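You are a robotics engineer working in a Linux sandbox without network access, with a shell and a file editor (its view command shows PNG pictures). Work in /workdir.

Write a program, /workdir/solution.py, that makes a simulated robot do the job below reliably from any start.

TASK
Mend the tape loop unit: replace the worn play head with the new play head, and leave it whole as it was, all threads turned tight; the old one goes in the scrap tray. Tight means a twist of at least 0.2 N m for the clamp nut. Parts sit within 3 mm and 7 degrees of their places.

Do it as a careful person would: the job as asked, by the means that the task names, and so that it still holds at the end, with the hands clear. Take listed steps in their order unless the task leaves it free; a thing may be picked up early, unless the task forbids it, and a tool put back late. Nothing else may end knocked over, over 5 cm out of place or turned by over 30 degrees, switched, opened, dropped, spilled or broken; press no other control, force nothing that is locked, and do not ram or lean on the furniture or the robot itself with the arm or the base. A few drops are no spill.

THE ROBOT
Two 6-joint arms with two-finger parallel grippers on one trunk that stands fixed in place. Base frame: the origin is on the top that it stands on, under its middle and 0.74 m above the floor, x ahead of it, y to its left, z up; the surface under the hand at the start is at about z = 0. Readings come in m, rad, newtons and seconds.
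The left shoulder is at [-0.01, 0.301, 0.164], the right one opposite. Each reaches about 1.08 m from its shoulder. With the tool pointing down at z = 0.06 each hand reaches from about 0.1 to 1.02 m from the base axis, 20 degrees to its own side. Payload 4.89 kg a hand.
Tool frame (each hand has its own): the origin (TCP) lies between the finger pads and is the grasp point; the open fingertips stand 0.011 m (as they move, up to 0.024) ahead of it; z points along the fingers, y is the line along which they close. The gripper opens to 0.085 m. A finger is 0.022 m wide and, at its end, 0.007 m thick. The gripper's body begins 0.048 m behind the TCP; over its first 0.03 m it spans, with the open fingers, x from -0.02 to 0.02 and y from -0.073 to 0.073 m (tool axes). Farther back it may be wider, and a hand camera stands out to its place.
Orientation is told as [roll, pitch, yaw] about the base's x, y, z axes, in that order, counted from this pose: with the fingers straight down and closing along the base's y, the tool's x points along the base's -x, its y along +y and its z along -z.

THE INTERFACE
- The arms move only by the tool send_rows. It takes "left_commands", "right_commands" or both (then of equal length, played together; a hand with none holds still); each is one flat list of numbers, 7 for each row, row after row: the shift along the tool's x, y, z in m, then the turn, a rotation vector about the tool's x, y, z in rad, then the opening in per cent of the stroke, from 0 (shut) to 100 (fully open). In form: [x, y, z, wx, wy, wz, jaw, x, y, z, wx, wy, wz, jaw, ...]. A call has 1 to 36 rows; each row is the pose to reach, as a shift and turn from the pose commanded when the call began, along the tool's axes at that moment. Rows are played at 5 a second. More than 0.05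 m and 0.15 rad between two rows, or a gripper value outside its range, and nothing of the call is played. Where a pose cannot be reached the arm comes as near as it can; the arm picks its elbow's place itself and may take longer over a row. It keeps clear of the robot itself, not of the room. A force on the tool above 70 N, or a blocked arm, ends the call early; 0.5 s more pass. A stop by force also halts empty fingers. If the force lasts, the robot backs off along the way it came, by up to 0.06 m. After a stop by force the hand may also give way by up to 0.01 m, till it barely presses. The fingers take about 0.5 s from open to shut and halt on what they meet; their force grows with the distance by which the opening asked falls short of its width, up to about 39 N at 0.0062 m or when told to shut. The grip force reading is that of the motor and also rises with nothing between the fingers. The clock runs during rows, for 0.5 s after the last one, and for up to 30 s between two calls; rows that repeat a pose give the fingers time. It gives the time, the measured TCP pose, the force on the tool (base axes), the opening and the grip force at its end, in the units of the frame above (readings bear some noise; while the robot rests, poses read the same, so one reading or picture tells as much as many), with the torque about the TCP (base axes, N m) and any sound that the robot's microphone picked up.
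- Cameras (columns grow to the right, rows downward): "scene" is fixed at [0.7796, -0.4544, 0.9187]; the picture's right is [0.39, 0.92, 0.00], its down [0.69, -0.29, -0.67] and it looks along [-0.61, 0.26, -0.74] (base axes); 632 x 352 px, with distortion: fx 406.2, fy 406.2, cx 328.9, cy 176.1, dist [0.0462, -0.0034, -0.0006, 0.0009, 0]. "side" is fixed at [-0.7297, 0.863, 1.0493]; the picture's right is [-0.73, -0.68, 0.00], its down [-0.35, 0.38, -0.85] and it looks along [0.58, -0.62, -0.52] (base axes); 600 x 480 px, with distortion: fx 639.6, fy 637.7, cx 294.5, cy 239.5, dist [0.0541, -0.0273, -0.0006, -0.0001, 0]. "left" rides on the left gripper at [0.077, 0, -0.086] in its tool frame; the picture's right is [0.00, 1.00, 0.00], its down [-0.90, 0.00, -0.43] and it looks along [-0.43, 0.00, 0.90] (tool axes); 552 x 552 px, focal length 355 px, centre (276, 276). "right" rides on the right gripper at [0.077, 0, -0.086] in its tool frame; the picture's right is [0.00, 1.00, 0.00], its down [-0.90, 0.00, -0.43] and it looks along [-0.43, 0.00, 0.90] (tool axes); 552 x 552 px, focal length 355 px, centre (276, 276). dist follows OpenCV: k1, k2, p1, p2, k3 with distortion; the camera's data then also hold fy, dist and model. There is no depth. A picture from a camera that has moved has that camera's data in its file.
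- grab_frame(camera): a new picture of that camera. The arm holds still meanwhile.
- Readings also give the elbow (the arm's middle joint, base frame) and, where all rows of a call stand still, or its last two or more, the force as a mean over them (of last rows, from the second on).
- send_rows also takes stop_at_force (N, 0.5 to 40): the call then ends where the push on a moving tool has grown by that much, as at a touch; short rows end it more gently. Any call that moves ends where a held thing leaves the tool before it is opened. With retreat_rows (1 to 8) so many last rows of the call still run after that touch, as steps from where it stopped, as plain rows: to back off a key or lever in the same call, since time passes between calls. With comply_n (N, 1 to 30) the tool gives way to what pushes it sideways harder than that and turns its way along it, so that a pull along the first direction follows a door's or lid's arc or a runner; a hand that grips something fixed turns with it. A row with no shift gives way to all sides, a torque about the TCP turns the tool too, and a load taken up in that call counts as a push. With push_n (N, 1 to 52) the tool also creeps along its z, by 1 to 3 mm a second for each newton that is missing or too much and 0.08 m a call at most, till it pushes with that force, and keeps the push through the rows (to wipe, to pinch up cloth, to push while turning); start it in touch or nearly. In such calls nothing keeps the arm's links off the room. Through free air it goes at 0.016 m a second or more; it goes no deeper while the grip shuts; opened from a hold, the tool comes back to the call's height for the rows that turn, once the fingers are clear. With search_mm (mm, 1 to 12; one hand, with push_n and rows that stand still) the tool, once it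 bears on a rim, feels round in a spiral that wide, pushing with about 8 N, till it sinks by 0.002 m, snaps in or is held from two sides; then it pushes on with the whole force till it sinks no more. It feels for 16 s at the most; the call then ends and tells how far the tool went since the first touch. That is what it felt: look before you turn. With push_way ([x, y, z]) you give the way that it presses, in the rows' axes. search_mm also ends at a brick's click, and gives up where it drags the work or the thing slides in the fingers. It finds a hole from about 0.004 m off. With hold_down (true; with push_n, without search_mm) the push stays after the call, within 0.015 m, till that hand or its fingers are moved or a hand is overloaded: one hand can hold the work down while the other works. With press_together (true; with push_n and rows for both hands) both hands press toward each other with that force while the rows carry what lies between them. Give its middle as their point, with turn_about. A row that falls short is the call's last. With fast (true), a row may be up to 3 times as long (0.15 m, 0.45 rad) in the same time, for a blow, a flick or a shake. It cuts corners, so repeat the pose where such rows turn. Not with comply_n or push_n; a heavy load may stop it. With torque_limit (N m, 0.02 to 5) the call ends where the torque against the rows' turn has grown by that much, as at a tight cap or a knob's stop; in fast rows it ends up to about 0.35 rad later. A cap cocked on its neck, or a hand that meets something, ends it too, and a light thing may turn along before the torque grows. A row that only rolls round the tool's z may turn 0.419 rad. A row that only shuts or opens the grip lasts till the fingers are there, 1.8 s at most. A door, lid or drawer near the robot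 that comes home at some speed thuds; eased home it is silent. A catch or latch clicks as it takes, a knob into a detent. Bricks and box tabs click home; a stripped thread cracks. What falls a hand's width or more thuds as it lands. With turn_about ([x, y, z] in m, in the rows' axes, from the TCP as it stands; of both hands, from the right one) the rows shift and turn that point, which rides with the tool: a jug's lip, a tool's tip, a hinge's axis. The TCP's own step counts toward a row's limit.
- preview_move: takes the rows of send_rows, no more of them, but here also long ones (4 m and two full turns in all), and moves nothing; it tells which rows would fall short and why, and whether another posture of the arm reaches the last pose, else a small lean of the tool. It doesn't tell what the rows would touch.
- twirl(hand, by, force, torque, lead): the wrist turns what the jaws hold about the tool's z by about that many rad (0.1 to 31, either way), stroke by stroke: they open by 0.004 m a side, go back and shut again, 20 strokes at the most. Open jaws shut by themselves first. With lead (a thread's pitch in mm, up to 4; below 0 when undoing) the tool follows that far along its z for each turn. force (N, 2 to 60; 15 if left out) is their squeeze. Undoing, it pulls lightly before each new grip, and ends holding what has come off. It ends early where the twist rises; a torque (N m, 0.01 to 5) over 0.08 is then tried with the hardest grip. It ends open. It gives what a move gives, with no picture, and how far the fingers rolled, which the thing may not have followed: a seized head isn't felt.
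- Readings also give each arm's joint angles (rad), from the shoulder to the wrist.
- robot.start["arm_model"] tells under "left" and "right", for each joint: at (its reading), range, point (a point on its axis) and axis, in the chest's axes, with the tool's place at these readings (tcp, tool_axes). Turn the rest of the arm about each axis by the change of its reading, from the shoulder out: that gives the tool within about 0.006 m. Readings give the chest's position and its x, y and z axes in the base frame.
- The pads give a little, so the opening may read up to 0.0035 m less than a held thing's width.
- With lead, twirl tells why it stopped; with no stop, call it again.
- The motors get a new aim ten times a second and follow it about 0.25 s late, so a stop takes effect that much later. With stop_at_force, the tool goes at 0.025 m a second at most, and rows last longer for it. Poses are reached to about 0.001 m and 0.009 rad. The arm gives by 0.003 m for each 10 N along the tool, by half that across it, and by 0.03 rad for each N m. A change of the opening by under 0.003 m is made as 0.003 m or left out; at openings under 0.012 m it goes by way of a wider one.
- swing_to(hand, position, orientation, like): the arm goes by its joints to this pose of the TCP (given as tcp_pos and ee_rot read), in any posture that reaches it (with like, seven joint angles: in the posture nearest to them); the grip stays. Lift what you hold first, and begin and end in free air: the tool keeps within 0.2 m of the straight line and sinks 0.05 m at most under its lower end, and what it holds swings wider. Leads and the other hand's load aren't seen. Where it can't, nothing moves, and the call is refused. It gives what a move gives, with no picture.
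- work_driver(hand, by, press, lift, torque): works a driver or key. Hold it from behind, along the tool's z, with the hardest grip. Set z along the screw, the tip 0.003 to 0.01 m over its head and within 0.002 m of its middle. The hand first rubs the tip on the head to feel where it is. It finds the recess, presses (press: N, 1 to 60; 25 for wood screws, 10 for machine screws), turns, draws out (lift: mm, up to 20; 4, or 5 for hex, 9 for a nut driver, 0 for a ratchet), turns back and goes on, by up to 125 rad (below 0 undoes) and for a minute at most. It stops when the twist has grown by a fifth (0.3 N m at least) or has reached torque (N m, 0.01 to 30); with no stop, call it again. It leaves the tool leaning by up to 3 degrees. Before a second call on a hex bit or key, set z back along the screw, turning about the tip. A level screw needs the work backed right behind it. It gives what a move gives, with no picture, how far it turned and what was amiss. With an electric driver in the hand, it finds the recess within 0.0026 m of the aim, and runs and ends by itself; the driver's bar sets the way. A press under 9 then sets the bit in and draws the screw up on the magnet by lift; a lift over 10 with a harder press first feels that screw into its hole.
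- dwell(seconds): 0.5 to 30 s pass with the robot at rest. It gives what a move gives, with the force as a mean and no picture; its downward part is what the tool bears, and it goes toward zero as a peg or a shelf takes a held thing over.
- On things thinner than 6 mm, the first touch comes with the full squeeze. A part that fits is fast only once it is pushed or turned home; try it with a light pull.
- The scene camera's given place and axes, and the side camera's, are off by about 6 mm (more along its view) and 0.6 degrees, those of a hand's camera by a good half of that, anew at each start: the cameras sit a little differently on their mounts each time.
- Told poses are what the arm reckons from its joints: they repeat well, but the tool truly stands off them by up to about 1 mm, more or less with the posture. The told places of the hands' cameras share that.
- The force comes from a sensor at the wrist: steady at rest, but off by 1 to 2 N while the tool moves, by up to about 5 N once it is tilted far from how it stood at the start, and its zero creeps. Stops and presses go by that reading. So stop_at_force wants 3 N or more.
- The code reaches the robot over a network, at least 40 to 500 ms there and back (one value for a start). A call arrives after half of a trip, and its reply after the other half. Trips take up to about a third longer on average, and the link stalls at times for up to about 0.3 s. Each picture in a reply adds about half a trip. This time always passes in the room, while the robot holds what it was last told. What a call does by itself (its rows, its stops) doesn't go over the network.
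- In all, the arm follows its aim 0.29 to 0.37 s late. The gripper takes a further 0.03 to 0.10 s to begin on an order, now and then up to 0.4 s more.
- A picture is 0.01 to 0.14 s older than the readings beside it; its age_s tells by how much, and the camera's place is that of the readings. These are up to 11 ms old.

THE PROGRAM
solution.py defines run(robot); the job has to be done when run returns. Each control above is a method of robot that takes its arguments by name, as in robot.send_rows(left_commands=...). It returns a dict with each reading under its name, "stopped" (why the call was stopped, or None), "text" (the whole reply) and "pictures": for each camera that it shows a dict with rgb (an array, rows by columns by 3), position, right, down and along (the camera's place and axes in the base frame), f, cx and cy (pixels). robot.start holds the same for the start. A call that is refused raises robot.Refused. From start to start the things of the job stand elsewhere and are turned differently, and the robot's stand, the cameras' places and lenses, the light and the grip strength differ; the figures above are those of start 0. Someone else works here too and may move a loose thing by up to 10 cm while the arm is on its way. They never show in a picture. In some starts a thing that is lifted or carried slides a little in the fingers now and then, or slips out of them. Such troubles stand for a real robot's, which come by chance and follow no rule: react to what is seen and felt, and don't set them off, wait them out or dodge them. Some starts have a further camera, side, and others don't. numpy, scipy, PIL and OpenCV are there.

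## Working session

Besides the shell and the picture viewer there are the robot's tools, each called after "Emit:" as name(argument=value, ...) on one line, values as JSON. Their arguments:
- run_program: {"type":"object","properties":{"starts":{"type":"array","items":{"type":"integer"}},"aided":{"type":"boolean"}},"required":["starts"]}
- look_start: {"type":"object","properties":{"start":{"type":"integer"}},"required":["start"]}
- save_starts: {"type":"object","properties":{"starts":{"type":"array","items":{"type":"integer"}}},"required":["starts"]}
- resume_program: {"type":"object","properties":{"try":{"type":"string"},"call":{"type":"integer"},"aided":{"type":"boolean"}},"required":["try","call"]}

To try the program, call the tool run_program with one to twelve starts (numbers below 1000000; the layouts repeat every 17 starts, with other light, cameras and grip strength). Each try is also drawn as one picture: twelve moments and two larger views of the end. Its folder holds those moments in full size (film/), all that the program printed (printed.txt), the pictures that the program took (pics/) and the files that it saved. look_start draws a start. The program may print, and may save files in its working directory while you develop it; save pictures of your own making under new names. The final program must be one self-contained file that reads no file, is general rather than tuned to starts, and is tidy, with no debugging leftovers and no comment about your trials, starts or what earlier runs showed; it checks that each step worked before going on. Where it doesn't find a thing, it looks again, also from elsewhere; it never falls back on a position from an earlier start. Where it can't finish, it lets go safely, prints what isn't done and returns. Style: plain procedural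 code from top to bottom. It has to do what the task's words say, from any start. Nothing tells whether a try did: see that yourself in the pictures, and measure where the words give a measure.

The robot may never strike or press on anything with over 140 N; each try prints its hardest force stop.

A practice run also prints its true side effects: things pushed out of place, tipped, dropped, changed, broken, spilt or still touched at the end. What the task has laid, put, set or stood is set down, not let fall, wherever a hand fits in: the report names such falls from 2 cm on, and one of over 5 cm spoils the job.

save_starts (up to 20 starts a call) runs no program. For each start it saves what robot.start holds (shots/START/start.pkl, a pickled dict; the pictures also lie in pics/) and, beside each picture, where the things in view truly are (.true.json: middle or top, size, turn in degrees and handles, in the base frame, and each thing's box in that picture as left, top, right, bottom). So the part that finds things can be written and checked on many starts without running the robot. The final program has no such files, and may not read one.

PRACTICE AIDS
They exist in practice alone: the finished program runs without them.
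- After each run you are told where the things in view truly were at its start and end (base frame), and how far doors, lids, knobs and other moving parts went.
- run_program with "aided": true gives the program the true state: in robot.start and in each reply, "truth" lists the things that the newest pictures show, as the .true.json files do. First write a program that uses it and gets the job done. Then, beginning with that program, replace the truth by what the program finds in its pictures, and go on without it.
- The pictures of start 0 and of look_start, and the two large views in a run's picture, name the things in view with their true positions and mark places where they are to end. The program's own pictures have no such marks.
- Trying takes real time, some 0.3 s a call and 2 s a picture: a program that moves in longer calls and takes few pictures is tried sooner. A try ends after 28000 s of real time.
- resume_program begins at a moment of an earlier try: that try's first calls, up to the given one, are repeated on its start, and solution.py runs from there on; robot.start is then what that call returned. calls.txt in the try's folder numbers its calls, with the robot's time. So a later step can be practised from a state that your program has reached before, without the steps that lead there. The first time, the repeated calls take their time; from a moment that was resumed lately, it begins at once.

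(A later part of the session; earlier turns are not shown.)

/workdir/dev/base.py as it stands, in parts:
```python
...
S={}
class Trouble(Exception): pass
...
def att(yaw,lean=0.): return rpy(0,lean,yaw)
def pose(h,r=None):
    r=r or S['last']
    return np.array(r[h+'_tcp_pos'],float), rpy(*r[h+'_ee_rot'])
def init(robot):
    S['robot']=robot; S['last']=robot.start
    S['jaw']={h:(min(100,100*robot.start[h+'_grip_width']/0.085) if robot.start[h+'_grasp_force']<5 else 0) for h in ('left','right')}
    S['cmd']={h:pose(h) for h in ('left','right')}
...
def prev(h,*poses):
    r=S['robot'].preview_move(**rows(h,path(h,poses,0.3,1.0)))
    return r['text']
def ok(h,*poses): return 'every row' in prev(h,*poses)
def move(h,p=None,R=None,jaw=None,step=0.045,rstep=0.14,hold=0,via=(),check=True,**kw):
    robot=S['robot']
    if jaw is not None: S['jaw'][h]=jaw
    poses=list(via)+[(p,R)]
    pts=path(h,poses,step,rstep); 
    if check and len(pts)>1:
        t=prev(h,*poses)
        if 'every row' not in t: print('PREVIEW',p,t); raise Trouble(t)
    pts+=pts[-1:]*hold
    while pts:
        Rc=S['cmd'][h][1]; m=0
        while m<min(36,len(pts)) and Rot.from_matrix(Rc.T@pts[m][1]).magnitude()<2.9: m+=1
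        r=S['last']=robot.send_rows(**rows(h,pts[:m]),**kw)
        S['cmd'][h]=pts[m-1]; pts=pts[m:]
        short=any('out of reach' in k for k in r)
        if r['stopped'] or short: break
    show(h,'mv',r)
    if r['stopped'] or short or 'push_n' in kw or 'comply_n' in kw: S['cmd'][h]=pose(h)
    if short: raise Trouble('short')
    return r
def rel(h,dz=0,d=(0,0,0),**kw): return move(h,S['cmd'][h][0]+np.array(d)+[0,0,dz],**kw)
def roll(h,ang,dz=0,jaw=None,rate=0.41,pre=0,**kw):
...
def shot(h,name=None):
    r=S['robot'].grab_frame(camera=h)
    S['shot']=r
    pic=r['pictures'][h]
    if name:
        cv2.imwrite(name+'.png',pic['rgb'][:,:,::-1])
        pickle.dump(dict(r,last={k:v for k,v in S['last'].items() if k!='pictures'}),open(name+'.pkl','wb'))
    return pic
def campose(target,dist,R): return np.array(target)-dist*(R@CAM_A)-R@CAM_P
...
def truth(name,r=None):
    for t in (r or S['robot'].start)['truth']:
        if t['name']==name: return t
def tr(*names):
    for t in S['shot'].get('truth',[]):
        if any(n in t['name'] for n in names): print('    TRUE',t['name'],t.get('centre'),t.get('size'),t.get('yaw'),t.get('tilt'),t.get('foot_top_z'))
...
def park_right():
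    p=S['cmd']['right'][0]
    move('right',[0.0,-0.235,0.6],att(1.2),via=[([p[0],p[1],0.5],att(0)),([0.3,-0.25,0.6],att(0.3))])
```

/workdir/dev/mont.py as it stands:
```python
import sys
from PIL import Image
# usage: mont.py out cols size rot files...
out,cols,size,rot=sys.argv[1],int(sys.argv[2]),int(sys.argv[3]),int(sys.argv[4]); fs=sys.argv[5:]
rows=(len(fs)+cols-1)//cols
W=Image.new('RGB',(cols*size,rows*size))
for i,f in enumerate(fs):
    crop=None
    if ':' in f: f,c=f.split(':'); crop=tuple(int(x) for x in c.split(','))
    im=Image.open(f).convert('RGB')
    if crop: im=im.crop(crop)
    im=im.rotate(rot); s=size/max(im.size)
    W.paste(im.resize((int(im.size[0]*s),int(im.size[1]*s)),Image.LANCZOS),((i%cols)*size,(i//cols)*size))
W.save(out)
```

```bash
cd /workdir/runs/007_start0; cut -c1-230 printed.txt | head -90; tail -1 calls.txt
```

```text
r mv [-0.8, -235.8, 599.8] err [-0.8, -0.8, -0.2] [0, -5, 1] F [-0.1, -0.4, 0.1] T [0.05, -0.01, 0.0] w 0.0852 0.1 t 5.0 
[1.136, -0.503, 0.0, 1.182, 0.679, 1.576, -0.065] [-0.033, -0.603, 0.5361]
l mv [280.3, -0.0, 400.4] err [0.3, -0.0, 0.4] [0, -2, 0] F [0.1, -0.3, -0.4] T [0.08, 0.0, -0.01] w 0.0852 0.0 t 7.7 
tray 0 every row is in reach
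tray -45 every row is in reach
tray -90 every row is in reach
tray -135 every row is in reach
tray 45 every row is in reach
l mv [184.0, -108.8, 165.0] err [0.0, 0.2, 0.0] [3, 0, 2] F [0.2, -0.3, -0.6] T [0.08, 0.01, 0.02] w 0.0852 0.1 t 12.2 
l mv [184.5, -109.1, 127.0] err [0.5, -0.1, 0.0] [3, 0, 4] F [-0.3, -0.5, -0.3] T [0.09, -0.05, 0.01] w 0.0852 0.1 t 13.8 
l mv [183.9, -109.1, 127.6] err [-0.1, -0.1, 0.6] [2, 2, 2] F [-2.1, -4.5, 0.1] T [0.11, -0.14, -0.08] w 0.052 37.8 t 15.9 
l mv [183.9, -109.1, 127.6] err [-0.1, -0.1, -1.4] [2, 2, 2] F [-0.8, -2.3, -5.4] T [0.06, -0.3, -0.16] w 0.052 38.9 t 16.9 
l mv [183.9, -109.1, 127.6] err [-0.1, -0.1, -3.4] [2, 2, 2] F [0.0, -2.2, -11.5] T [-0.02, 0.07, -0.06] w 0.052 38.3 t 17.9 
l mv [184.4, -108.8, 133.6] err [0.4, 0.2, 0.6] [2, 2, 2] F [-0.4, -0.1, -1.3] T [0.03, -0.08, 0.0] w 0.052 38.3 t 18.9 ['heard: pop']
l mv [184.4, -108.6, 135.0] err [0.4, 0.4, 0.0] [2, 2, 2] F [-0.2, -0.4, -1.0] T [0.09, -0.05, 0.0] w 0.052 38.5 t 19.9 
l mv [184.0, -108.3, 210.4] err [0.0, 0.7, 0.4] [2, 2, 2] F [-0.3, -0.4, -1.5] T [0.09, -0.05, -0.01] w 0.052 38.2 t 21.9 
l mv [279.6, 200.1, 210.0] err [-0.4, 0.1, 0.0] [2, 1, 4] F [-0.5, -0.5, -1.2] T [0.09, -0.1, -0.01] w 0.052 38.6 t 24.4 
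l mv [469.7, 330.3, 63.5] err [-0.3, 0.3, 0.5] [3, -2, 2] F [0.2, 0.0, -0.9] T [0.02, 0.03, 0.02] w 0.052 38.4 t 28.4 
l mv [470.1, 330.2, 55.5] err [0.1, 0.2, 6.5] [2, 0, 2] F [0.6, -0.3, -0.8] T [0.07, 0.05, 0.01] w 0.052 38.6 t 30.4 ["stopped in row 6 (left hand): the force on the tool changed by as much as was asked; the commanded pose now lie
l mv [470.0, 330.2, 55.3] err [-0.1, 0.0, -0.2] [0, 0, 0] F [0.6, -0.3, -0.4] T [0.05, 0.07, 0.0] w 0.0852 0.2 t 32.3 
l mv [469.5, 330.4, 105.1] err [-0.6, 0.2, -0.4] [0, 0, 0] F [-0.2, -0.5, -0.4] T [0.06, -0.04, 0.01] w 0.0852 0.0 t 33.7 
l mv [469.7, 330.0, 200.0] err [-0.3, 0.0, 0.0] [2, 0, 2] F [0.3, -0.2, 0.2] T [0.04, 0.06, -0.02] w 0.0852 0.0 t 35.5 
l mv [177.2, -30.4, 194.0] err [-1.4, 0.8, 1.0] [-2, 0, -2] F [0.3, -0.5, -0.2] T [0.08, 0.05, 0.0] w 0.0384 0.1 t 38.7 
l mv [178.0, -30.4, 143.5] err [-0.6, 0.8, 0.5] [-2, 0, -2] F [0.1, -0.3, -0.2] T [0.05, 0.0, 0.01] w 0.0384 0.1 t 40.4 
room 2.443 -3.491
l roll 2.34 [177.9, -30.5, 143.4] err [-0.7, 0.7, 0.4] [3, 1, 1] F [0.0, 0.0, -0.3] T [0.02, 0.0, 0.01] w 0.0352 0.1 t 42.4 
l mv [177.7, -30.7, 143.5] err [-0.9, 0.5, 0.5] [-4, 6, -1] F [-1.5, -0.8, 1.8] T [0.11, 0.1, 0.12] w 0.0248 38.8 t 43.6 
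l roll -5.20 [178.3, -30.5, 144.4] err [-0.3, 0.7, 0.6] [0, 0, 2] F [3.0, -2.4, 0.2] T [0.12, 0.02, -0.03] w 0.0248 38.8 t 47.0 
    TRUE clamp nut [0.178, -0.031, 0.125] [0.025, 0.025, 0.013] -148.0 0 [0.118, 0.131]
turns -0.8276301130033423
room 5.411 -0.524
l roll 5.31 [177.9, -30.3, 144.8] err [-0.7, 0.9, 1.0] [-4, -3, -1] F [-0.3, 0.1, -0.1] T [0.02, -0.05, 0.02] w 0.036 0.0 t 51.1 
l mv [177.5, -30.8, 145.1] err [-1.1, 0.4, 1.3] [-2, 5, -1] F [-1.8, -1.7, 0.4] T [0.01, 0.03, 0.0] w 0.0244 39.2 t 52.3 
l roll -5.20 [178.3, -30.6, 145.8] err [-0.3, 0.6, 1.1] [2, -1, 1] F [2.6, -2.0, 0.1] T [0.11, 0.01, -0.04] w 0.0244 38.8 t 55.7 
    TRUE clamp nut [0.178, -0.031, 0.125] [0.025, 0.025, 0.013] 150.0 0 [0.119, 0.132]
turns -1.6552602260066847
room 5.236 -0.698
l roll 5.14 [177.7, -30.4, 145.2] err [-0.9, 0.8, 0.5] [3, 3, 1] F [-0.3, -0.2, -0.2] T [0.03, -0.06, -0.01] w 0.0356 0.1 t 59.7 
l mv [177.4, -30.7, 145.3] err [-1.2, 0.5, 0.6] [1, 4, -1] F [-2.0, -2.1, 0.2] T [0.01, -0.04, -0.04] w 0.0244 38.7 t 61.0 
l roll -5.20 [178.4, -30.4, 146.1] err [-0.2, 0.8, 0.6] [-1, -2, 3] F [2.4, -1.7, -0.2] T [0.08, -0.06, -0.01] w 0.0244 38.5 t 64.4 
    TRUE clamp nut [0.178, -0.031, 0.126] [0.025, 0.025, 0.013] 88.0 0 [0.12, 0.133]
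turns -2.482890339010027
room 5.236 -0.698
l roll 5.14 [177.9, -30.2, 145.7] err [-0.7, 1.0, 0.2] [0, 3, -2] F [-0.6, -0.1, 0.3] T [0.03, -0.11, 0.0] w 0.0356 0.1 t 68.4 
l mv [177.5, -30.7, 145.8] err [-1.1, 0.5, 0.3] [-3, 5, -2] F [-2.1, -2.1, 0.5] T [-0.01, -0.06, 0.01] w 0.0248 39.3 t 69.6 
l roll -5.20 [177.9, -30.4, 146.6] err [-0.7, 0.8, 0.3] [0, -2, -1] F [3.3, -2.3, -0.2] T [0.11, 0.04, 0.0] w 0.0248 38.7 t 73.0 
    TRUE clamp nut [0.178, -0.031, 0.127] [0.025, 0.025, 0.013] 26.0 0 [0.12, 0.134]
turns -3.3105204520133693
room 5.411 -0.524
l roll 5.31 [177.7, -30.5, 146.7] err [-0.9, 0.7, 0.4] [1, 1, -1] F [-0.3, -0.3, 0.1] T [0.08, -0.05, 0.02] w 0.0356 0.0 t 77.0 
l mv [177.5, -30.8, 146.9] err [-1.1, 0.4, 0.6] [0, 3, -1] F [-1.6, -1.8, 0.7] T [0.05, 0.0, 0.01] w 0.0248 38.6 t 78.2 
l roll -5.20 [178.4, -30.8, 147.8] err [-0.2, 0.4, 0.7] [0, 0, -4] F [2.0, -2.6, 0.3] T [0.14, -0.04, -0.02] w 0.0248 38.4 t 81.6 
    TRUE clamp nut [0.178, -0.031, 0.128] [0.025, 0.025, 0.013] -36.0 0 [0.121, 0.134]
turns -4.138150565016711
room 5.236 -0.698
l roll 5.14 [177.9, -30.6, 147.6] err [-0.7, 0.6, 0.5] [1, 1, -6] F [-0.5, -0.3, -0.1] T [0.07, -0.08, 0.0] w 0.0352 0.0 t 85.6 
l mv [177.4, -30.7, 147.6] err [-1.2, 0.5, 0.5] [1, 1, 1] F [-1.4, -1.7, 0.0] T [0.08, -0.05, -0.02] w 0.0248 38.6 t 86.8 
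l roll -5.20 [178.3, -30.5, 148.7] err [-0.3, 0.7, 0.7] [0, 0, 2] F [3.0, -1.8, -0.3] T [0.03, 0.03, -0.02] w 0.0248 39.2 t 90.2 
    TRUE clamp nut [0.178, -0.031, 0.129] [0.025, 0.025, 0.013] -97.0 0 [0.122, 0.135]
turns -4.965780678020054
l mv [178.4, -30.5, 148.7] err [-0.2, 0.7, -2.3] [0, 2, 4] F [5.2, -4.4, -8.6] T [0.0, 0.05, -0.01] w 0.0248 38.8 t 91.7 
l mv [178.4, -30.5, 148.7] err [-0.2, 0.7, 0.7] [0, 2, 4] F [3.9, -2.0, -0.4] T [0.0, 0.14, -0.02] w 0.0248 39.0 t 92.6 
room 5.411 -0.698
l roll 5.31 [178.0, -30.6, 148.5] err [-0.6, 0.6, 0.5] [3, 3, -3] F [-0.3, -0.2, -0.5] T [0.05, -0.05, 0.01] w 0.0356 0.1 t 96.9 
l mv [177.8, -30.8, 148.6] err [-0.8, 0.4, 0.6] [3, 3, -3] F [-1.2, -1.4, -0.1] T [0.06, -0.03, 0.01] w 0.0248 38.5 t 98.5 
l roll -5.20 [178.2, -30.7, 149.3] err [-0.4, 0.5, 0.5] [1, -3, 2] F [2.3, -2.3, -0.8] T [0.06, -0.07, -0.02] w 0.0248 38.6 t 101.9 
    TRUE clamp nut [0.178, -0.031, 0.129] [0.025, 0.025, 0.013] -159.0 0 [0.123, 0.136]
turns -5.793410791023396
l mv [178.2, -30.7, 149.3] err [-0.4, 0.5, -2.5] [1, -3, 3] F [3.6, -4.7, -8.5] T [0.02, -0.13, -0.02] w 0.0248 38.6 t 103.3 
l mv [178.2, -30.7, 149.3] err [-0.4, 0.5, 0.5] [1, -3, 3] F [2.6, -2.5, -0.6] T [0.04, -0.09, -0.02] w 0.0248 39.0 t 104.3 
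room 5.236 -0.698
l roll 5.14 [177.7, -30.7, 149.1] err [-0.9, 0.5, 0.3] [1, 4, -6] F [-0.4, 0.0, -0.2] T [0.04, -0.06, 0.01] w 0.0356 0.0 t 108.1 
l mv [177.6, -30.8, 149.2] err [-1.0, 0.4, 0.4] [1, 4, -6] F [-1.3, -0.6, 0.4] T [0.01, -0.09, 0.01] w 0.0248 38.8 t 109.3 
l roll -5.20 [178.0, -30.4, 150.2] err [-0.6, 0.8, 0.6] [2, -1, -1] F [-0.2, -0.6, -0.2] T [0.11, -0.03, 0.02] w 0.0248 38.9 t 112.7 
    TRUE clamp nut [0.178, -0.031, 0.13] [0.025, 0.025, 0.013] 139.0 0 [0.124, 0.137]
turns -6.621040904026739
l mv [178.0, -30.5, 153.1] err [-0.6, 0.7, 0.5] [1, -2, -1] F [-0.6, -0.6, -1.2] T [0.09, -0.1, 0.0] w 0.0248 38.8 t 114.2 
free
l mv [178.1, -30.0, 192.8] err [-0.5, 1.2, 0.2] [1, -2, -1] F [-0.3, -0.7, -0.9] T [0.11, -0.07, -0.01] w 0.0248 38.3 t 116.0 
l roll 2.34 [178.0, -30.0, 192.8] err [-0.6, 1.2, 0.2] [-2, 3, 3] F [-0.2, -0.3, -0.6] T [0.06, -0.04, -0.02] w 0.0248 39.0 t 118.2 
l mv [279.3, 200.6, 200.3] err [-0.7, 0.6, 0.3] [-2, 2, -2] F [0.0, -1.1, -0.7] T [0.18, -0.01, 0.0] w 0.0248 38.6 t 120.3 
l mv [359.4, 220.0, 34.7] err [-0.6, 0.0, 0.7] [-2, 4, -4] F [-0.2, -0.4, -0.3] T [0.07, -0.06, 0.01] w 0.0248 38.9 t 124.3 
l mv [359.5, 220.4, 26.3] err [-0.5, 0.4, 6.3] [-2, 4, -5] F [-0.1, -0.6, 0.1] T [0.11, -0.05, 0.01] w 0.0248 38.7 t 126.4 ["stopped in row 6 (left hand): the force on the tool changed by as much as was asked; the commanded pose n
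l mv [359.5, 220.4, 26.3] err [0.0, 0.0, 0.0] [0, 0, 0] F [-0.5, -0.5, -0.1] T [0.1, -0.08, 0.01] w 0.0424 0.0 t 128.2 
l mv [359.2, 220.3, 76.1] err [-0.3, -0.1, -0.2] [0, -2, 0] F [-0.3, 0.0, -0.6] T [0.01, -0.04, 0.0] w 0.0424 0.1 t 129.6 
l mv [359.5, 220.3, 199.8] err [-0.5, 0.3, -0.2] [-5, -7, 4] F [-0.5, -0.2, -0.1] T [0.04, -0.09, -0.01] w 0.0424 0.0 t 131.3 
l mv [189.7, -187.1, 192.3] err [0.3, -0.3, -0.7] [4, -7, 4] F [-0.3, -0.9, 0.2] T [0.14, -0.04, 0.02] w 0.0384 0.0 t 134.4 
l mv [190.5, -187.3, 142.1] err [1.1, -0.5, -0.9] [2, -5, 5] F [-0.5, -0.2, 0.4] T [0.06, -0.09, 0.02] w 0.0384 0.1 t 136.2 
room 2.618 -3.316
l roll 2.52 [190.3, -187.3, 141.9] err [0.9, -0.5, -1.1] [-2, -6, -1] F [-0.3, -0.3, -0.2] T [0.06, -0.05, 0.01] w 0.0352 0.0 t 138.4 
226 303.7 s send_rows
```

```bash
cd /workdir/runs/007_start0; grep -n "" printed.txt | sed -n '128,175p' | grep -v TRUE | cut -c1-200;  python3 ../../dev/mont.py /tmp/a.png 2 800 180 hd_a.png:126,126,426,426 hd_b.png:126,126,426,426 hd_c.png:126,126,426,426 hd_d.png:126,126,426,426;  python3 ../../dev/mont.py /tmp/b.png 4 480 180 over0.png nut0_up.png n0_left.png bar_b.png bar_d.png bar_left.png sh_a.png sh_b.png sh_c.png sh_e.png sh_left.png cover_left.png
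```

```text
128:l roll 5.14 [190.2, -187.1, 147.0] err [0.8, -0.3, -1.0] [0, -3, 1] F [-0.1, 0.2, -0.6] T [-0.03, -0.04, 0.01] w 0.036 0.0 t 195.4 
129:l mv [189.9, -187.4, 147.2] err [0.5, -0.6, -0.8] [-1, -1, 1] F [-1.6, -1.7, 0.6] T [-0.06, 0.03, 0.01] w 0.0248 39.2 t 196.6 
130:l roll -5.20 [188.9, -187.8, 148.1] err [-0.5, -1.0, -0.7] [-2, 2, 3] F [-5.8, -1.0, 0.3] T [0.03, -0.02, -0.02] w 0.0248 39.2 t 200.0 
132:turns -5.793410791023396
133:l mv [188.9, -187.7, 148.1] err [-0.5, -0.9, -3.7] [-4, 4, 7] F [-3.4, -3.6, -7.0] T [-0.06, -0.01, -0.02] w 0.0248 38.7 t 201.4 
134:l mv [188.9, -187.7, 148.1] err [-0.5, -0.9, -0.7] [-4, 4, 7] F [-4.4, -1.9, -0.3] T [0.01, -0.02, 0.0] w 0.0248 38.5 t 202.4 
135:room 5.411 -0.698
136:l roll 5.31 [190.5, -187.2, 148.1] err [1.1, -0.4, -0.7] [1, -5, 5] F [-0.2, -0.4, -0.1] T [0.06, -0.04, -0.01] w 0.0356 0.1 t 206.6 
137:l mv [189.9, -187.4, 148.3] err [0.5, -0.6, -0.5] [0, -4, 5] F [-2.4, -1.7, 0.4] T [0.01, -0.05, 0.01] w 0.0248 38.5 t 207.8 
138:l roll -5.20 [189.5, -187.3, 148.5] err [0.1, -0.5, -1.1] [-1, 3, 6] F [-3.1, -1.5, -0.1] T [-0.03, -0.01, 0.02] w 0.0248 39.2 t 211.2 
140:turns -6.621040904026739
141:l mv [189.6, -187.5, 150.8] err [0.2, -0.7, -1.8] [0, 2, 8] F [-3.1, -1.9, -1.7] T [-0.02, 0.03, 0.02] w 0.0248 38.8 t 212.8 
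142:free
143:l mv [190.5, -187.7, 191.9] err [1.1, -0.9, -0.7] [0, 0, 5] F [0.0, -0.5, -1.0] T [0.1, -0.01, -0.01] w 0.0248 39.1 t 214.6 
144:l roll 2.34 [190.2, -187.5, 191.4] err [0.8, -0.7, -1.2] [-2, -4, 7] F [0.0, -0.1, -0.3] T [0.03, 0.0, 0.0] w 0.0248 38.9 t 216.9 
145:l mv [279.1, 199.1, 199.5] err [-0.9, -0.9, -0.5] [0, 0, 5] F [0.3, -0.3, -0.8] T [0.06, 0.03, 0.01] w 0.0248 38.3 t 219.7 
146:l mv [410.3, 220.5, 34.1] err [0.3, 0.5, 0.1] [-2, -5, 4] F [-0.8, 0.0, -0.7] T [0.01, -0.13, 0.0] w 0.0244 38.5 t 223.7 
147:l mv [410.3, 220.4, 25.2] err [0.3, 0.4, 5.2] [2, -5, 2] F [-0.7, 0.1, 1.1] T [-0.01, -0.09, 0.01] w 0.0244 38.4 t 225.8 ["stopped in row 7 (left hand): the force on the tool changed by as much as
148:l mv [410.3, 220.5, 25.2] err [0.0, 0.1, 0.0] [0, 0, 0] F [-0.5, 0.6, 0.2] T [-0.04, -0.07, 0.01] w 0.0424 0.1 t 227.7 
149:l mv [409.7, 220.5, 75.1] err [-0.6, 0.1, -0.1] [-1, -2, 0] F [-0.4, -0.5, -0.6] T [0.06, -0.09, -0.01] w 0.0424 0.1 t 229.0 
150:l mv [409.2, 220.9, 199.6] err [-0.8, 0.9, -0.4] [-4, -2, 2] F [-0.3, -0.2, -0.6] T [0.05, -0.07, -0.02] w 0.0424 0.0 t 230.8 
151:l mv [183.3, -109.1, 190.0] err [-0.2, -0.1, 0.6] [-3, -2, 1] F [0.0, -0.2, -0.6] T [0.05, -0.02, 0.0] w 0.0424 0.0 t 233.5 
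152:l mv [184.3, -109.3, 183.8] err [0.3, -0.3, 0.8] [0, 3, 0] F [-1.0, 0.1, -0.3] T [0.01, -0.17, 0.01] w 0.0424 0.1 t 237.1 
153:l mv [184.3, -109.7, 134.0] err [0.3, -0.7, 1.0] [0, 3, 2] F [-0.4, 0.0, -0.1] T [0.01, -0.07, 0.02] w 0.0424 0.0 t 239.1 
154:l mv [184.2, -109.6, 134.2] err [0.2, -0.6, 1.2] [0, 3, 2] F [-0.8, -0.5, 0.2] T [0.05, -0.14, 0.01] w 0.018 38.8 t 240.9 
155:l mv [184.2, -109.3, 136.4] err [0.2, -0.3, 0.4] [0, 3, 2] F [0.2, -0.3, -1.2] T [0.07, 0.01, 0.01] w 0.018 39.1 t 242.1 
156:l mv [184.1, -109.4, 139.7] err [0.1, -0.4, 0.7] [0, 3, 2] F [-0.1, -0.5, -1.1] T [0.1, -0.04, 0.01] w 0.018 39.0 t 243.2 
157:l mv [184.3, -109.5, 149.7] err [0.3, -0.5, 0.7] [0, 3, 2] F [-0.1, -0.3, -1.3] T [0.03, -0.03, -0.03] w 0.018 39.1 t 244.2 
158:l mv [184.3, -109.3, 189.7] err [0.3, -0.3, 0.7] [0, 3, 2] F [-0.2, -0.8, -1.5] T [0.13, -0.05, 0.02] w 0.018 38.7 t 245.9 
160:l mv [250.0, 99.4, 200.4] err [0.0, -0.6, 0.4] [0, 3, 2] F [-0.2, -0.3, -0.8] T [0.08, -0.07, 0.0] w 0.018 39.0 t 248.0 
161:l mv [309.7, 130.5, 33.6] err [-0.3, 0.5, 0.6] [0, 3, 2] F [-0.3, 0.0, -1.1] T [0.02, -0.05, 0.02] w 0.018 38.5 t 250.2 
162:l mv [309.6, 130.2, 25.9] err [-0.4, 0.2, 6.9] [-2, 4, 4] F [-0.5, 0.2, 0.7] T [0.02, -0.04, 0.01] w 0.018 38.2 t 252.3 ["stopped in row 6 (left hand): the force on the tool changed by as much as 
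163:l mv [309.6, 130.2, 25.9] err [0.0, 0.0, 0.0] [0, 0, 0] F [-0.2, -0.2, 0.1] T [0.06, -0.03, 0.0] w 0.038 0.0 t 254.1 
164:l mv [309.3, 130.5, 75.9] err [-0.3, 0.3, 0.0] [0, 0, 0] F [-0.1, 0.0, -0.7] T [0.01, -0.03, -0.01] w 0.038 0.1 t 255.4 
165:l mv [309.4, 129.5, 199.9] err [-0.6, -0.5, -0.1] [2, -5, -5] F [-0.5, -0.2, -0.7] T [0.05, -0.09, -0.01] w 0.038 0.0 t 257.3 
167:l mv [182.8, -108.9, 188.7] err [-0.7, 0.1, -0.7] [7, -2, -2] F [-0.1, 0.4, -0.3] T [-0.04, -0.02, 0.0] w 0.038 0.1 t 260.7 
168:l mv [145.7, -112.1, 179.9] err [-1.3, -0.5, 0.1] [4, -4, 0] F [-0.7, -1.1, 0.0] T [0.18, -0.1, 0.07] w 0.038 0.1 t 262.6 
169:l mv [183.1, -109.3, 182.8] err [-0.9, -0.3, -0.2] [-4, -2, -4] F [0.0, 0.0, -0.3] T [-0.01, -0.02, 0.0] w 0.0512 0.1 t 266.2 
170:l mv [183.4, -109.4, 119.8] err [-0.6, -0.4, -0.2] [-4, -1, -2] F [-0.1, 0.2, -0.4] T [-0.02, -0.03, 0.0] w 0.0512 0.0 t 268.4 
171:l mv [183.4, -109.4, 119.9] err [-0.6, -0.4, -0.1] [-4, -1, -2] F [-0.2, 0.1, -0.1] T [-0.01, -0.05, 0.0] w 0.0288 38.7 t 269.8 
172:l mv [183.1, -109.2, 122.4] err [-0.9, -0.2, -0.6] [-4, -1, -2] F [-0.1, -0.3, -0.9] T [0.06, -0.03, -0.01] w 0.0288 39.4 t 271.0 
173:l mv [183.3, -109.2, 125.2] err [-0.7, -0.2, -0.8] [-4, -1, -2] F [0.1, -0.1, -0.8] T [0.03, -0.01, -0.02] w 0.0288 38.6 t 272.0 
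174:l mv [183.4, -109.4, 135.7] err [-0.6, -0.4, -0.3] [-4, -1, -2] F [-0.2, -0.2, -1.2] T [0.05, -0.05, -0.02] w 0.0288 39.3 t 273.0 
175:l mv [183.2, -108.9, 195.5] err [-0.8, 0.1, -0.5] [-4, -1, -2] F [-0.2, -0.2, -0.6] T [0.05, -0.06, 0.01] w 0.0288 38.6 t 275.1 
```

View /tmp/a.png

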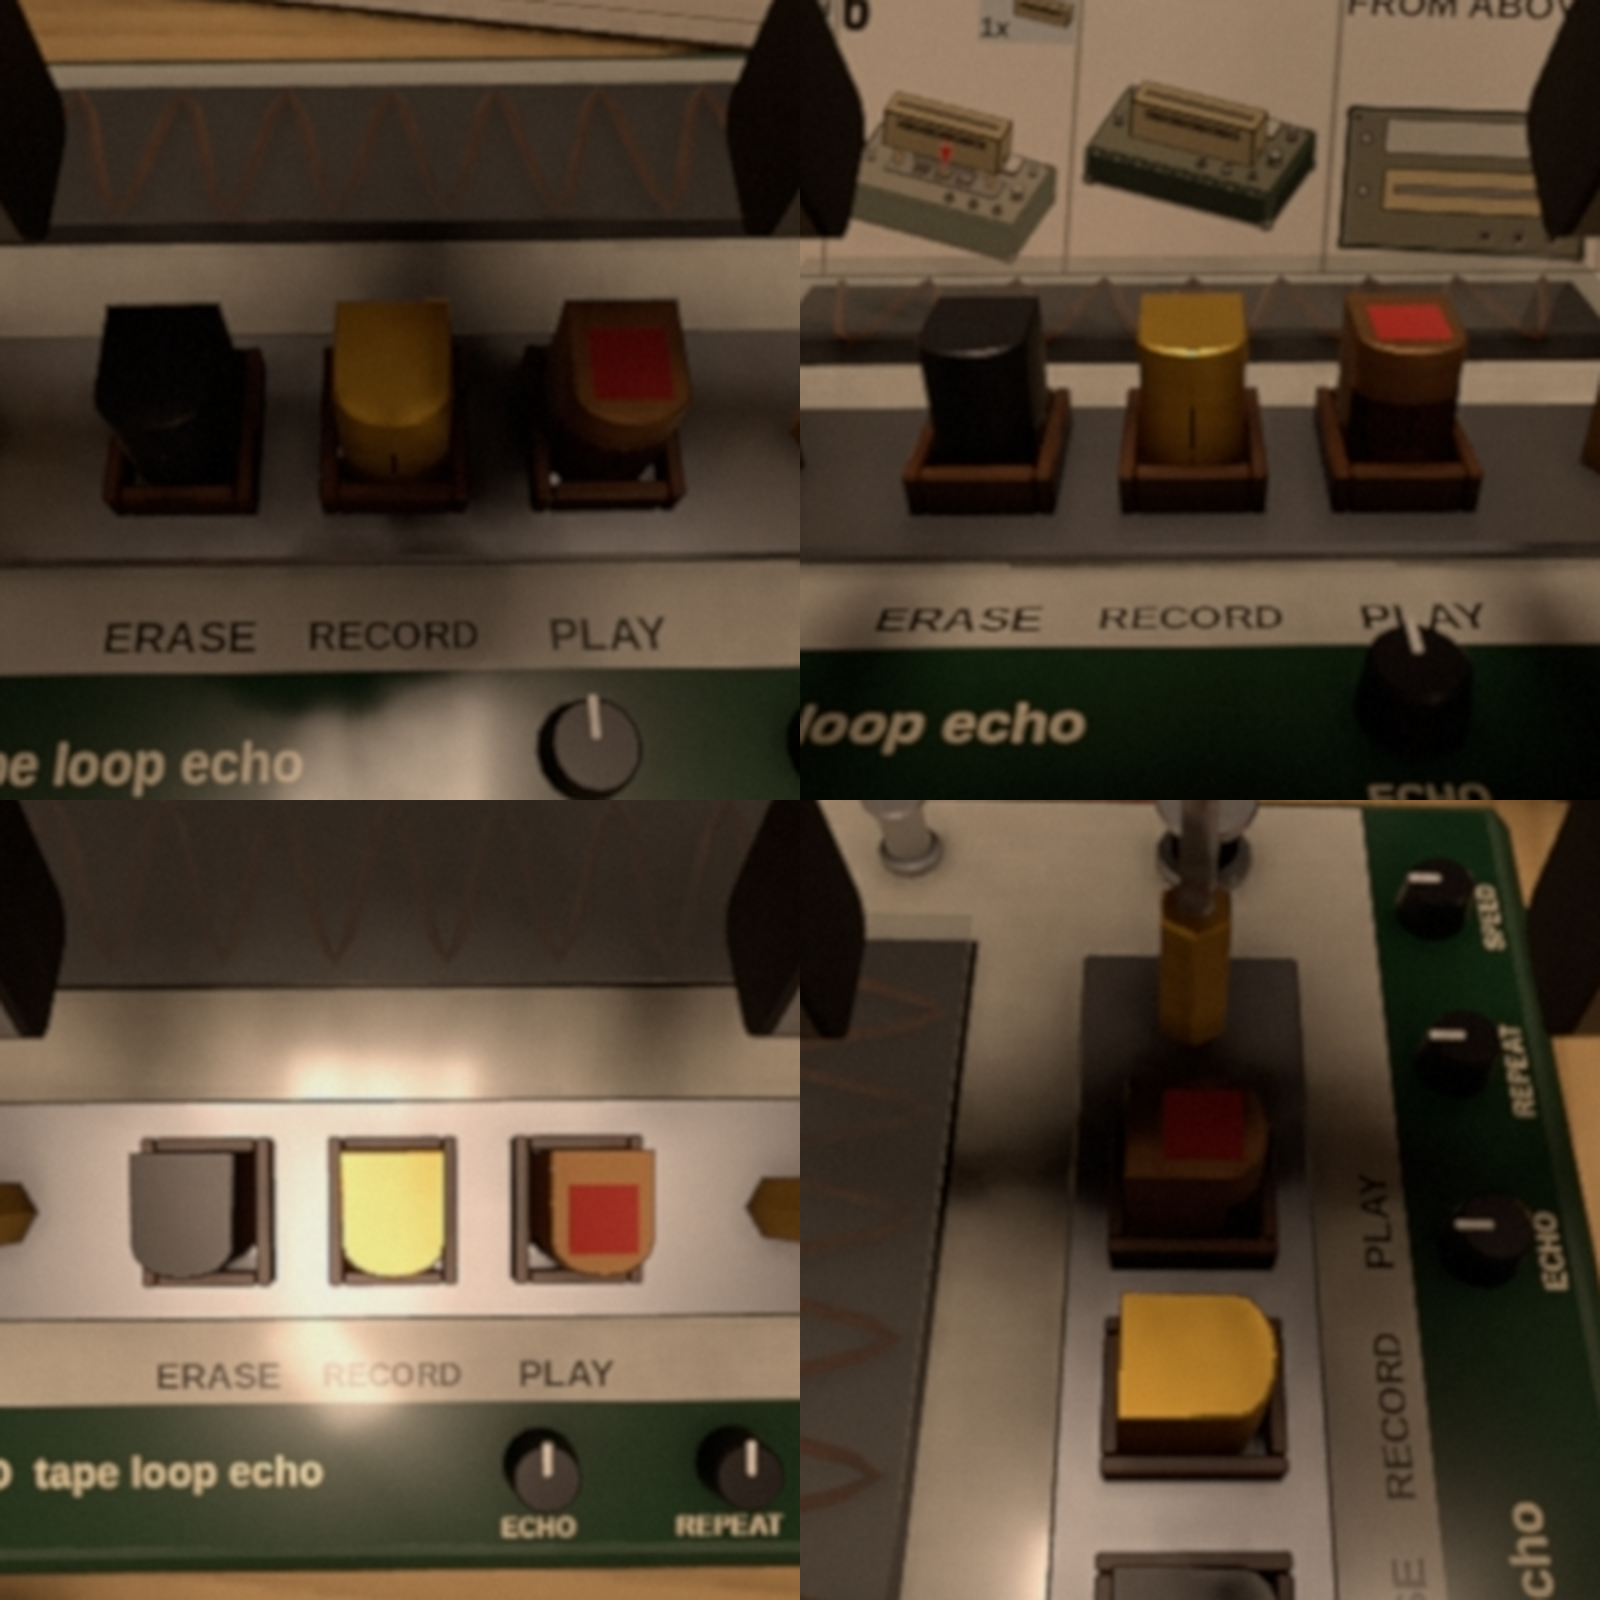

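View /tmp/b.png

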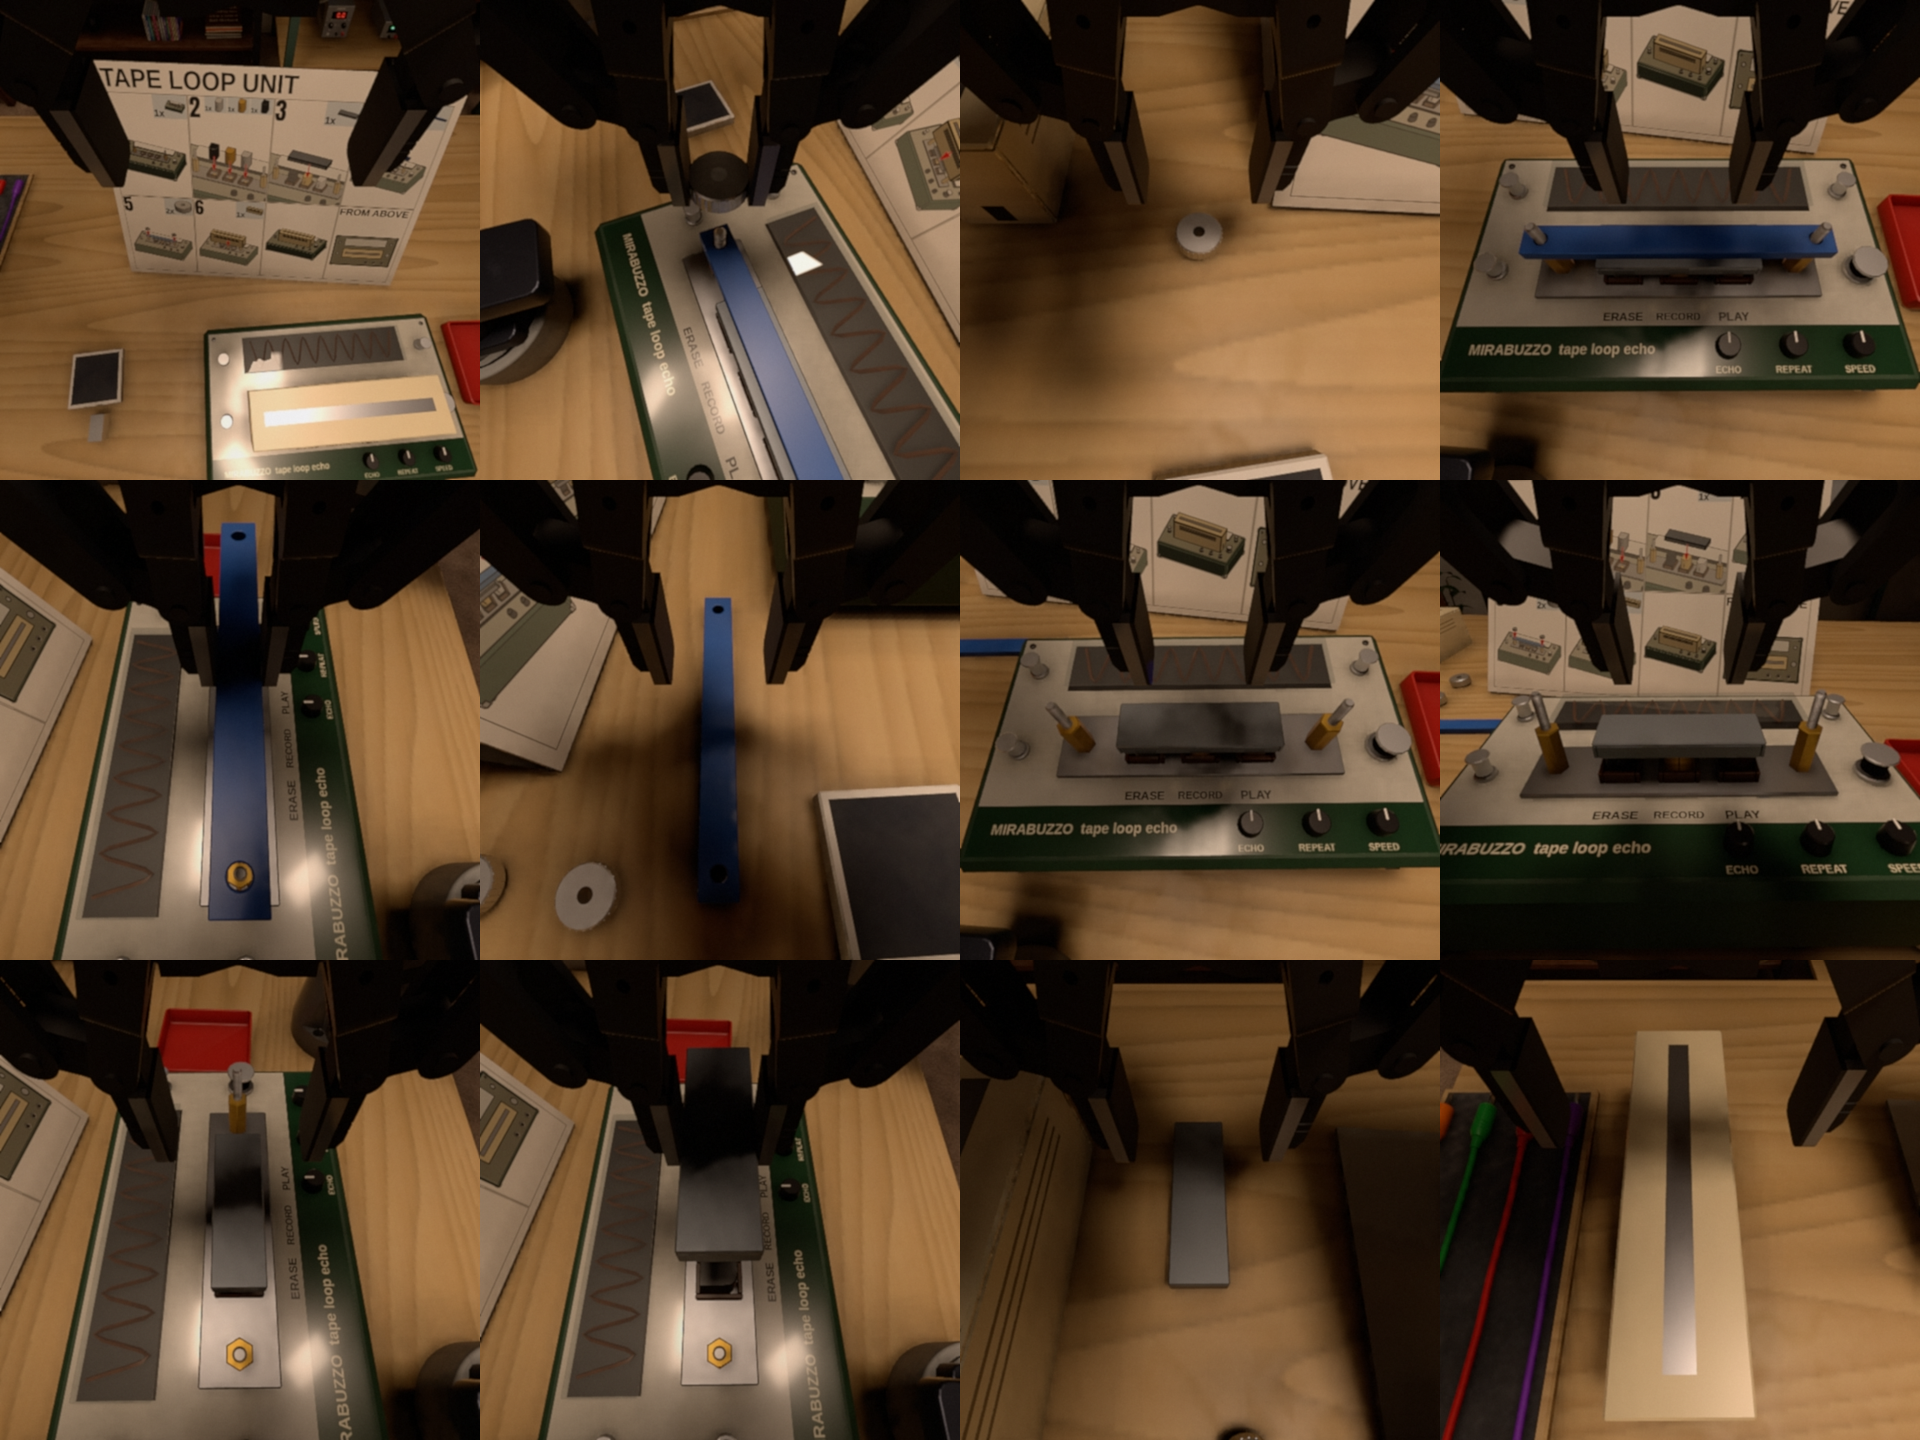

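```bash
cd /workdir; python3 - <<'EOF'
s=open('dev/base.py').read()
s=s.replace("""    if short: raise Trouble('short')
    return r
def rel""","""    elif check:
        pm,Rm=pose(h); pc,Rc=S['cmd'][h]
        if np.linalg.norm(r[h+'_force'])<3 and (np.linalg.norm(pm-pc)>0.002 or Rot.from_matrix(Rm@Rc.T).magnitude()>0.015): S['cmd'][h]=pose(h); print('  resync')
    if short: raise Trouble('short')
    return r
def rel""")
open('dev/base.py','w').write(s)
EOF
cat > dev/e7.py <<'EOF'
def trylook(h,t,d,R,name,via=()):
    try:
        move(h,campose(t,d,R),R,via=via); shot(h,name)
    except Trouble: print('   skipped',name)
def run(robot):
    init(robot)
    h='left'
    move(h,[0.42,0.40,0.42],att(0),via=[([*S['cmd'][h][0][:2],0.43],None)]); shot(h,'oc')
    park_right()
    move(h,[0.36,0.34,0.40],att(0,0.2)); shot(h,'ob')
    n=np.array(truth('new play head')['centre'])
    move(h,[0.26,0.03,0.40],att(0)); shot(h,'oa')
    move(h,[0.27,-0.22,0.36],att(0)); shot(h,'od')
    C=truth('head cover'); c=np.array(C['centre']); yaw=np.radians(C['yaw']+90)
    T=np.array(truth('echo scrap')['top'])
    for y in (0,-45,-90,-135): print('tray',y,prev(h,(T+[0,0,0.25],att(np.radians(y))),(T+[0,0,0.03],att(np.radians(y))))[:130])
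    u=np.array([np.sin(yaw),-np.cos(yaw),0])
    for i,(y,t,d) in enumerate([(np.pi/2,0.03,0.25),(0,0,0.25),(-np.pi/2,-0.03,0.25),(-np.pi,0,0.25)]):
        trylook(h,c+u*t+[0,0,-0.02],d,att(yaw+y*0.999,0.1),f'cal{i}')
    move(h,c+[0,0,0.14],att(yaw-np.pi/2))
    for k in (-1,1):
        p=c+u*0.078*k; p[2]=0.143
        print('nut',k,[ok(h,(p+[0,0,0.1],att(yaw-np.pi/2)),(p,att(yaw-np.pi/2)),(p,att(yaw-np.pi/2+a))) for a in (-2.4,-1.57,-0.8,0,0.8,1.57,2.4)])
    a=np.arctan2(n[1]-0.42,n[0]-0.06)
    move(h,[0.33,0.28,0.3],att(a*0.5))
    for i,(y,l,d) in enumerate([(0,0.35,0.26),(0.9,0.7,0.24),(-0.9,0.7,0.24),(-1.9,0.0,0.25),(1.9,0,0.25)]):
        if i==4: move(h,[0.33,0.3,0.3],att(0))
        trylook(h,n,d,att(max(a,-0.3)+y if y<=0 else a+y,l),f'hd{i}')
    tr('new')
EOF
cat dev/base.py dev/e7.py > solution.py
```

```text
(no output)
```

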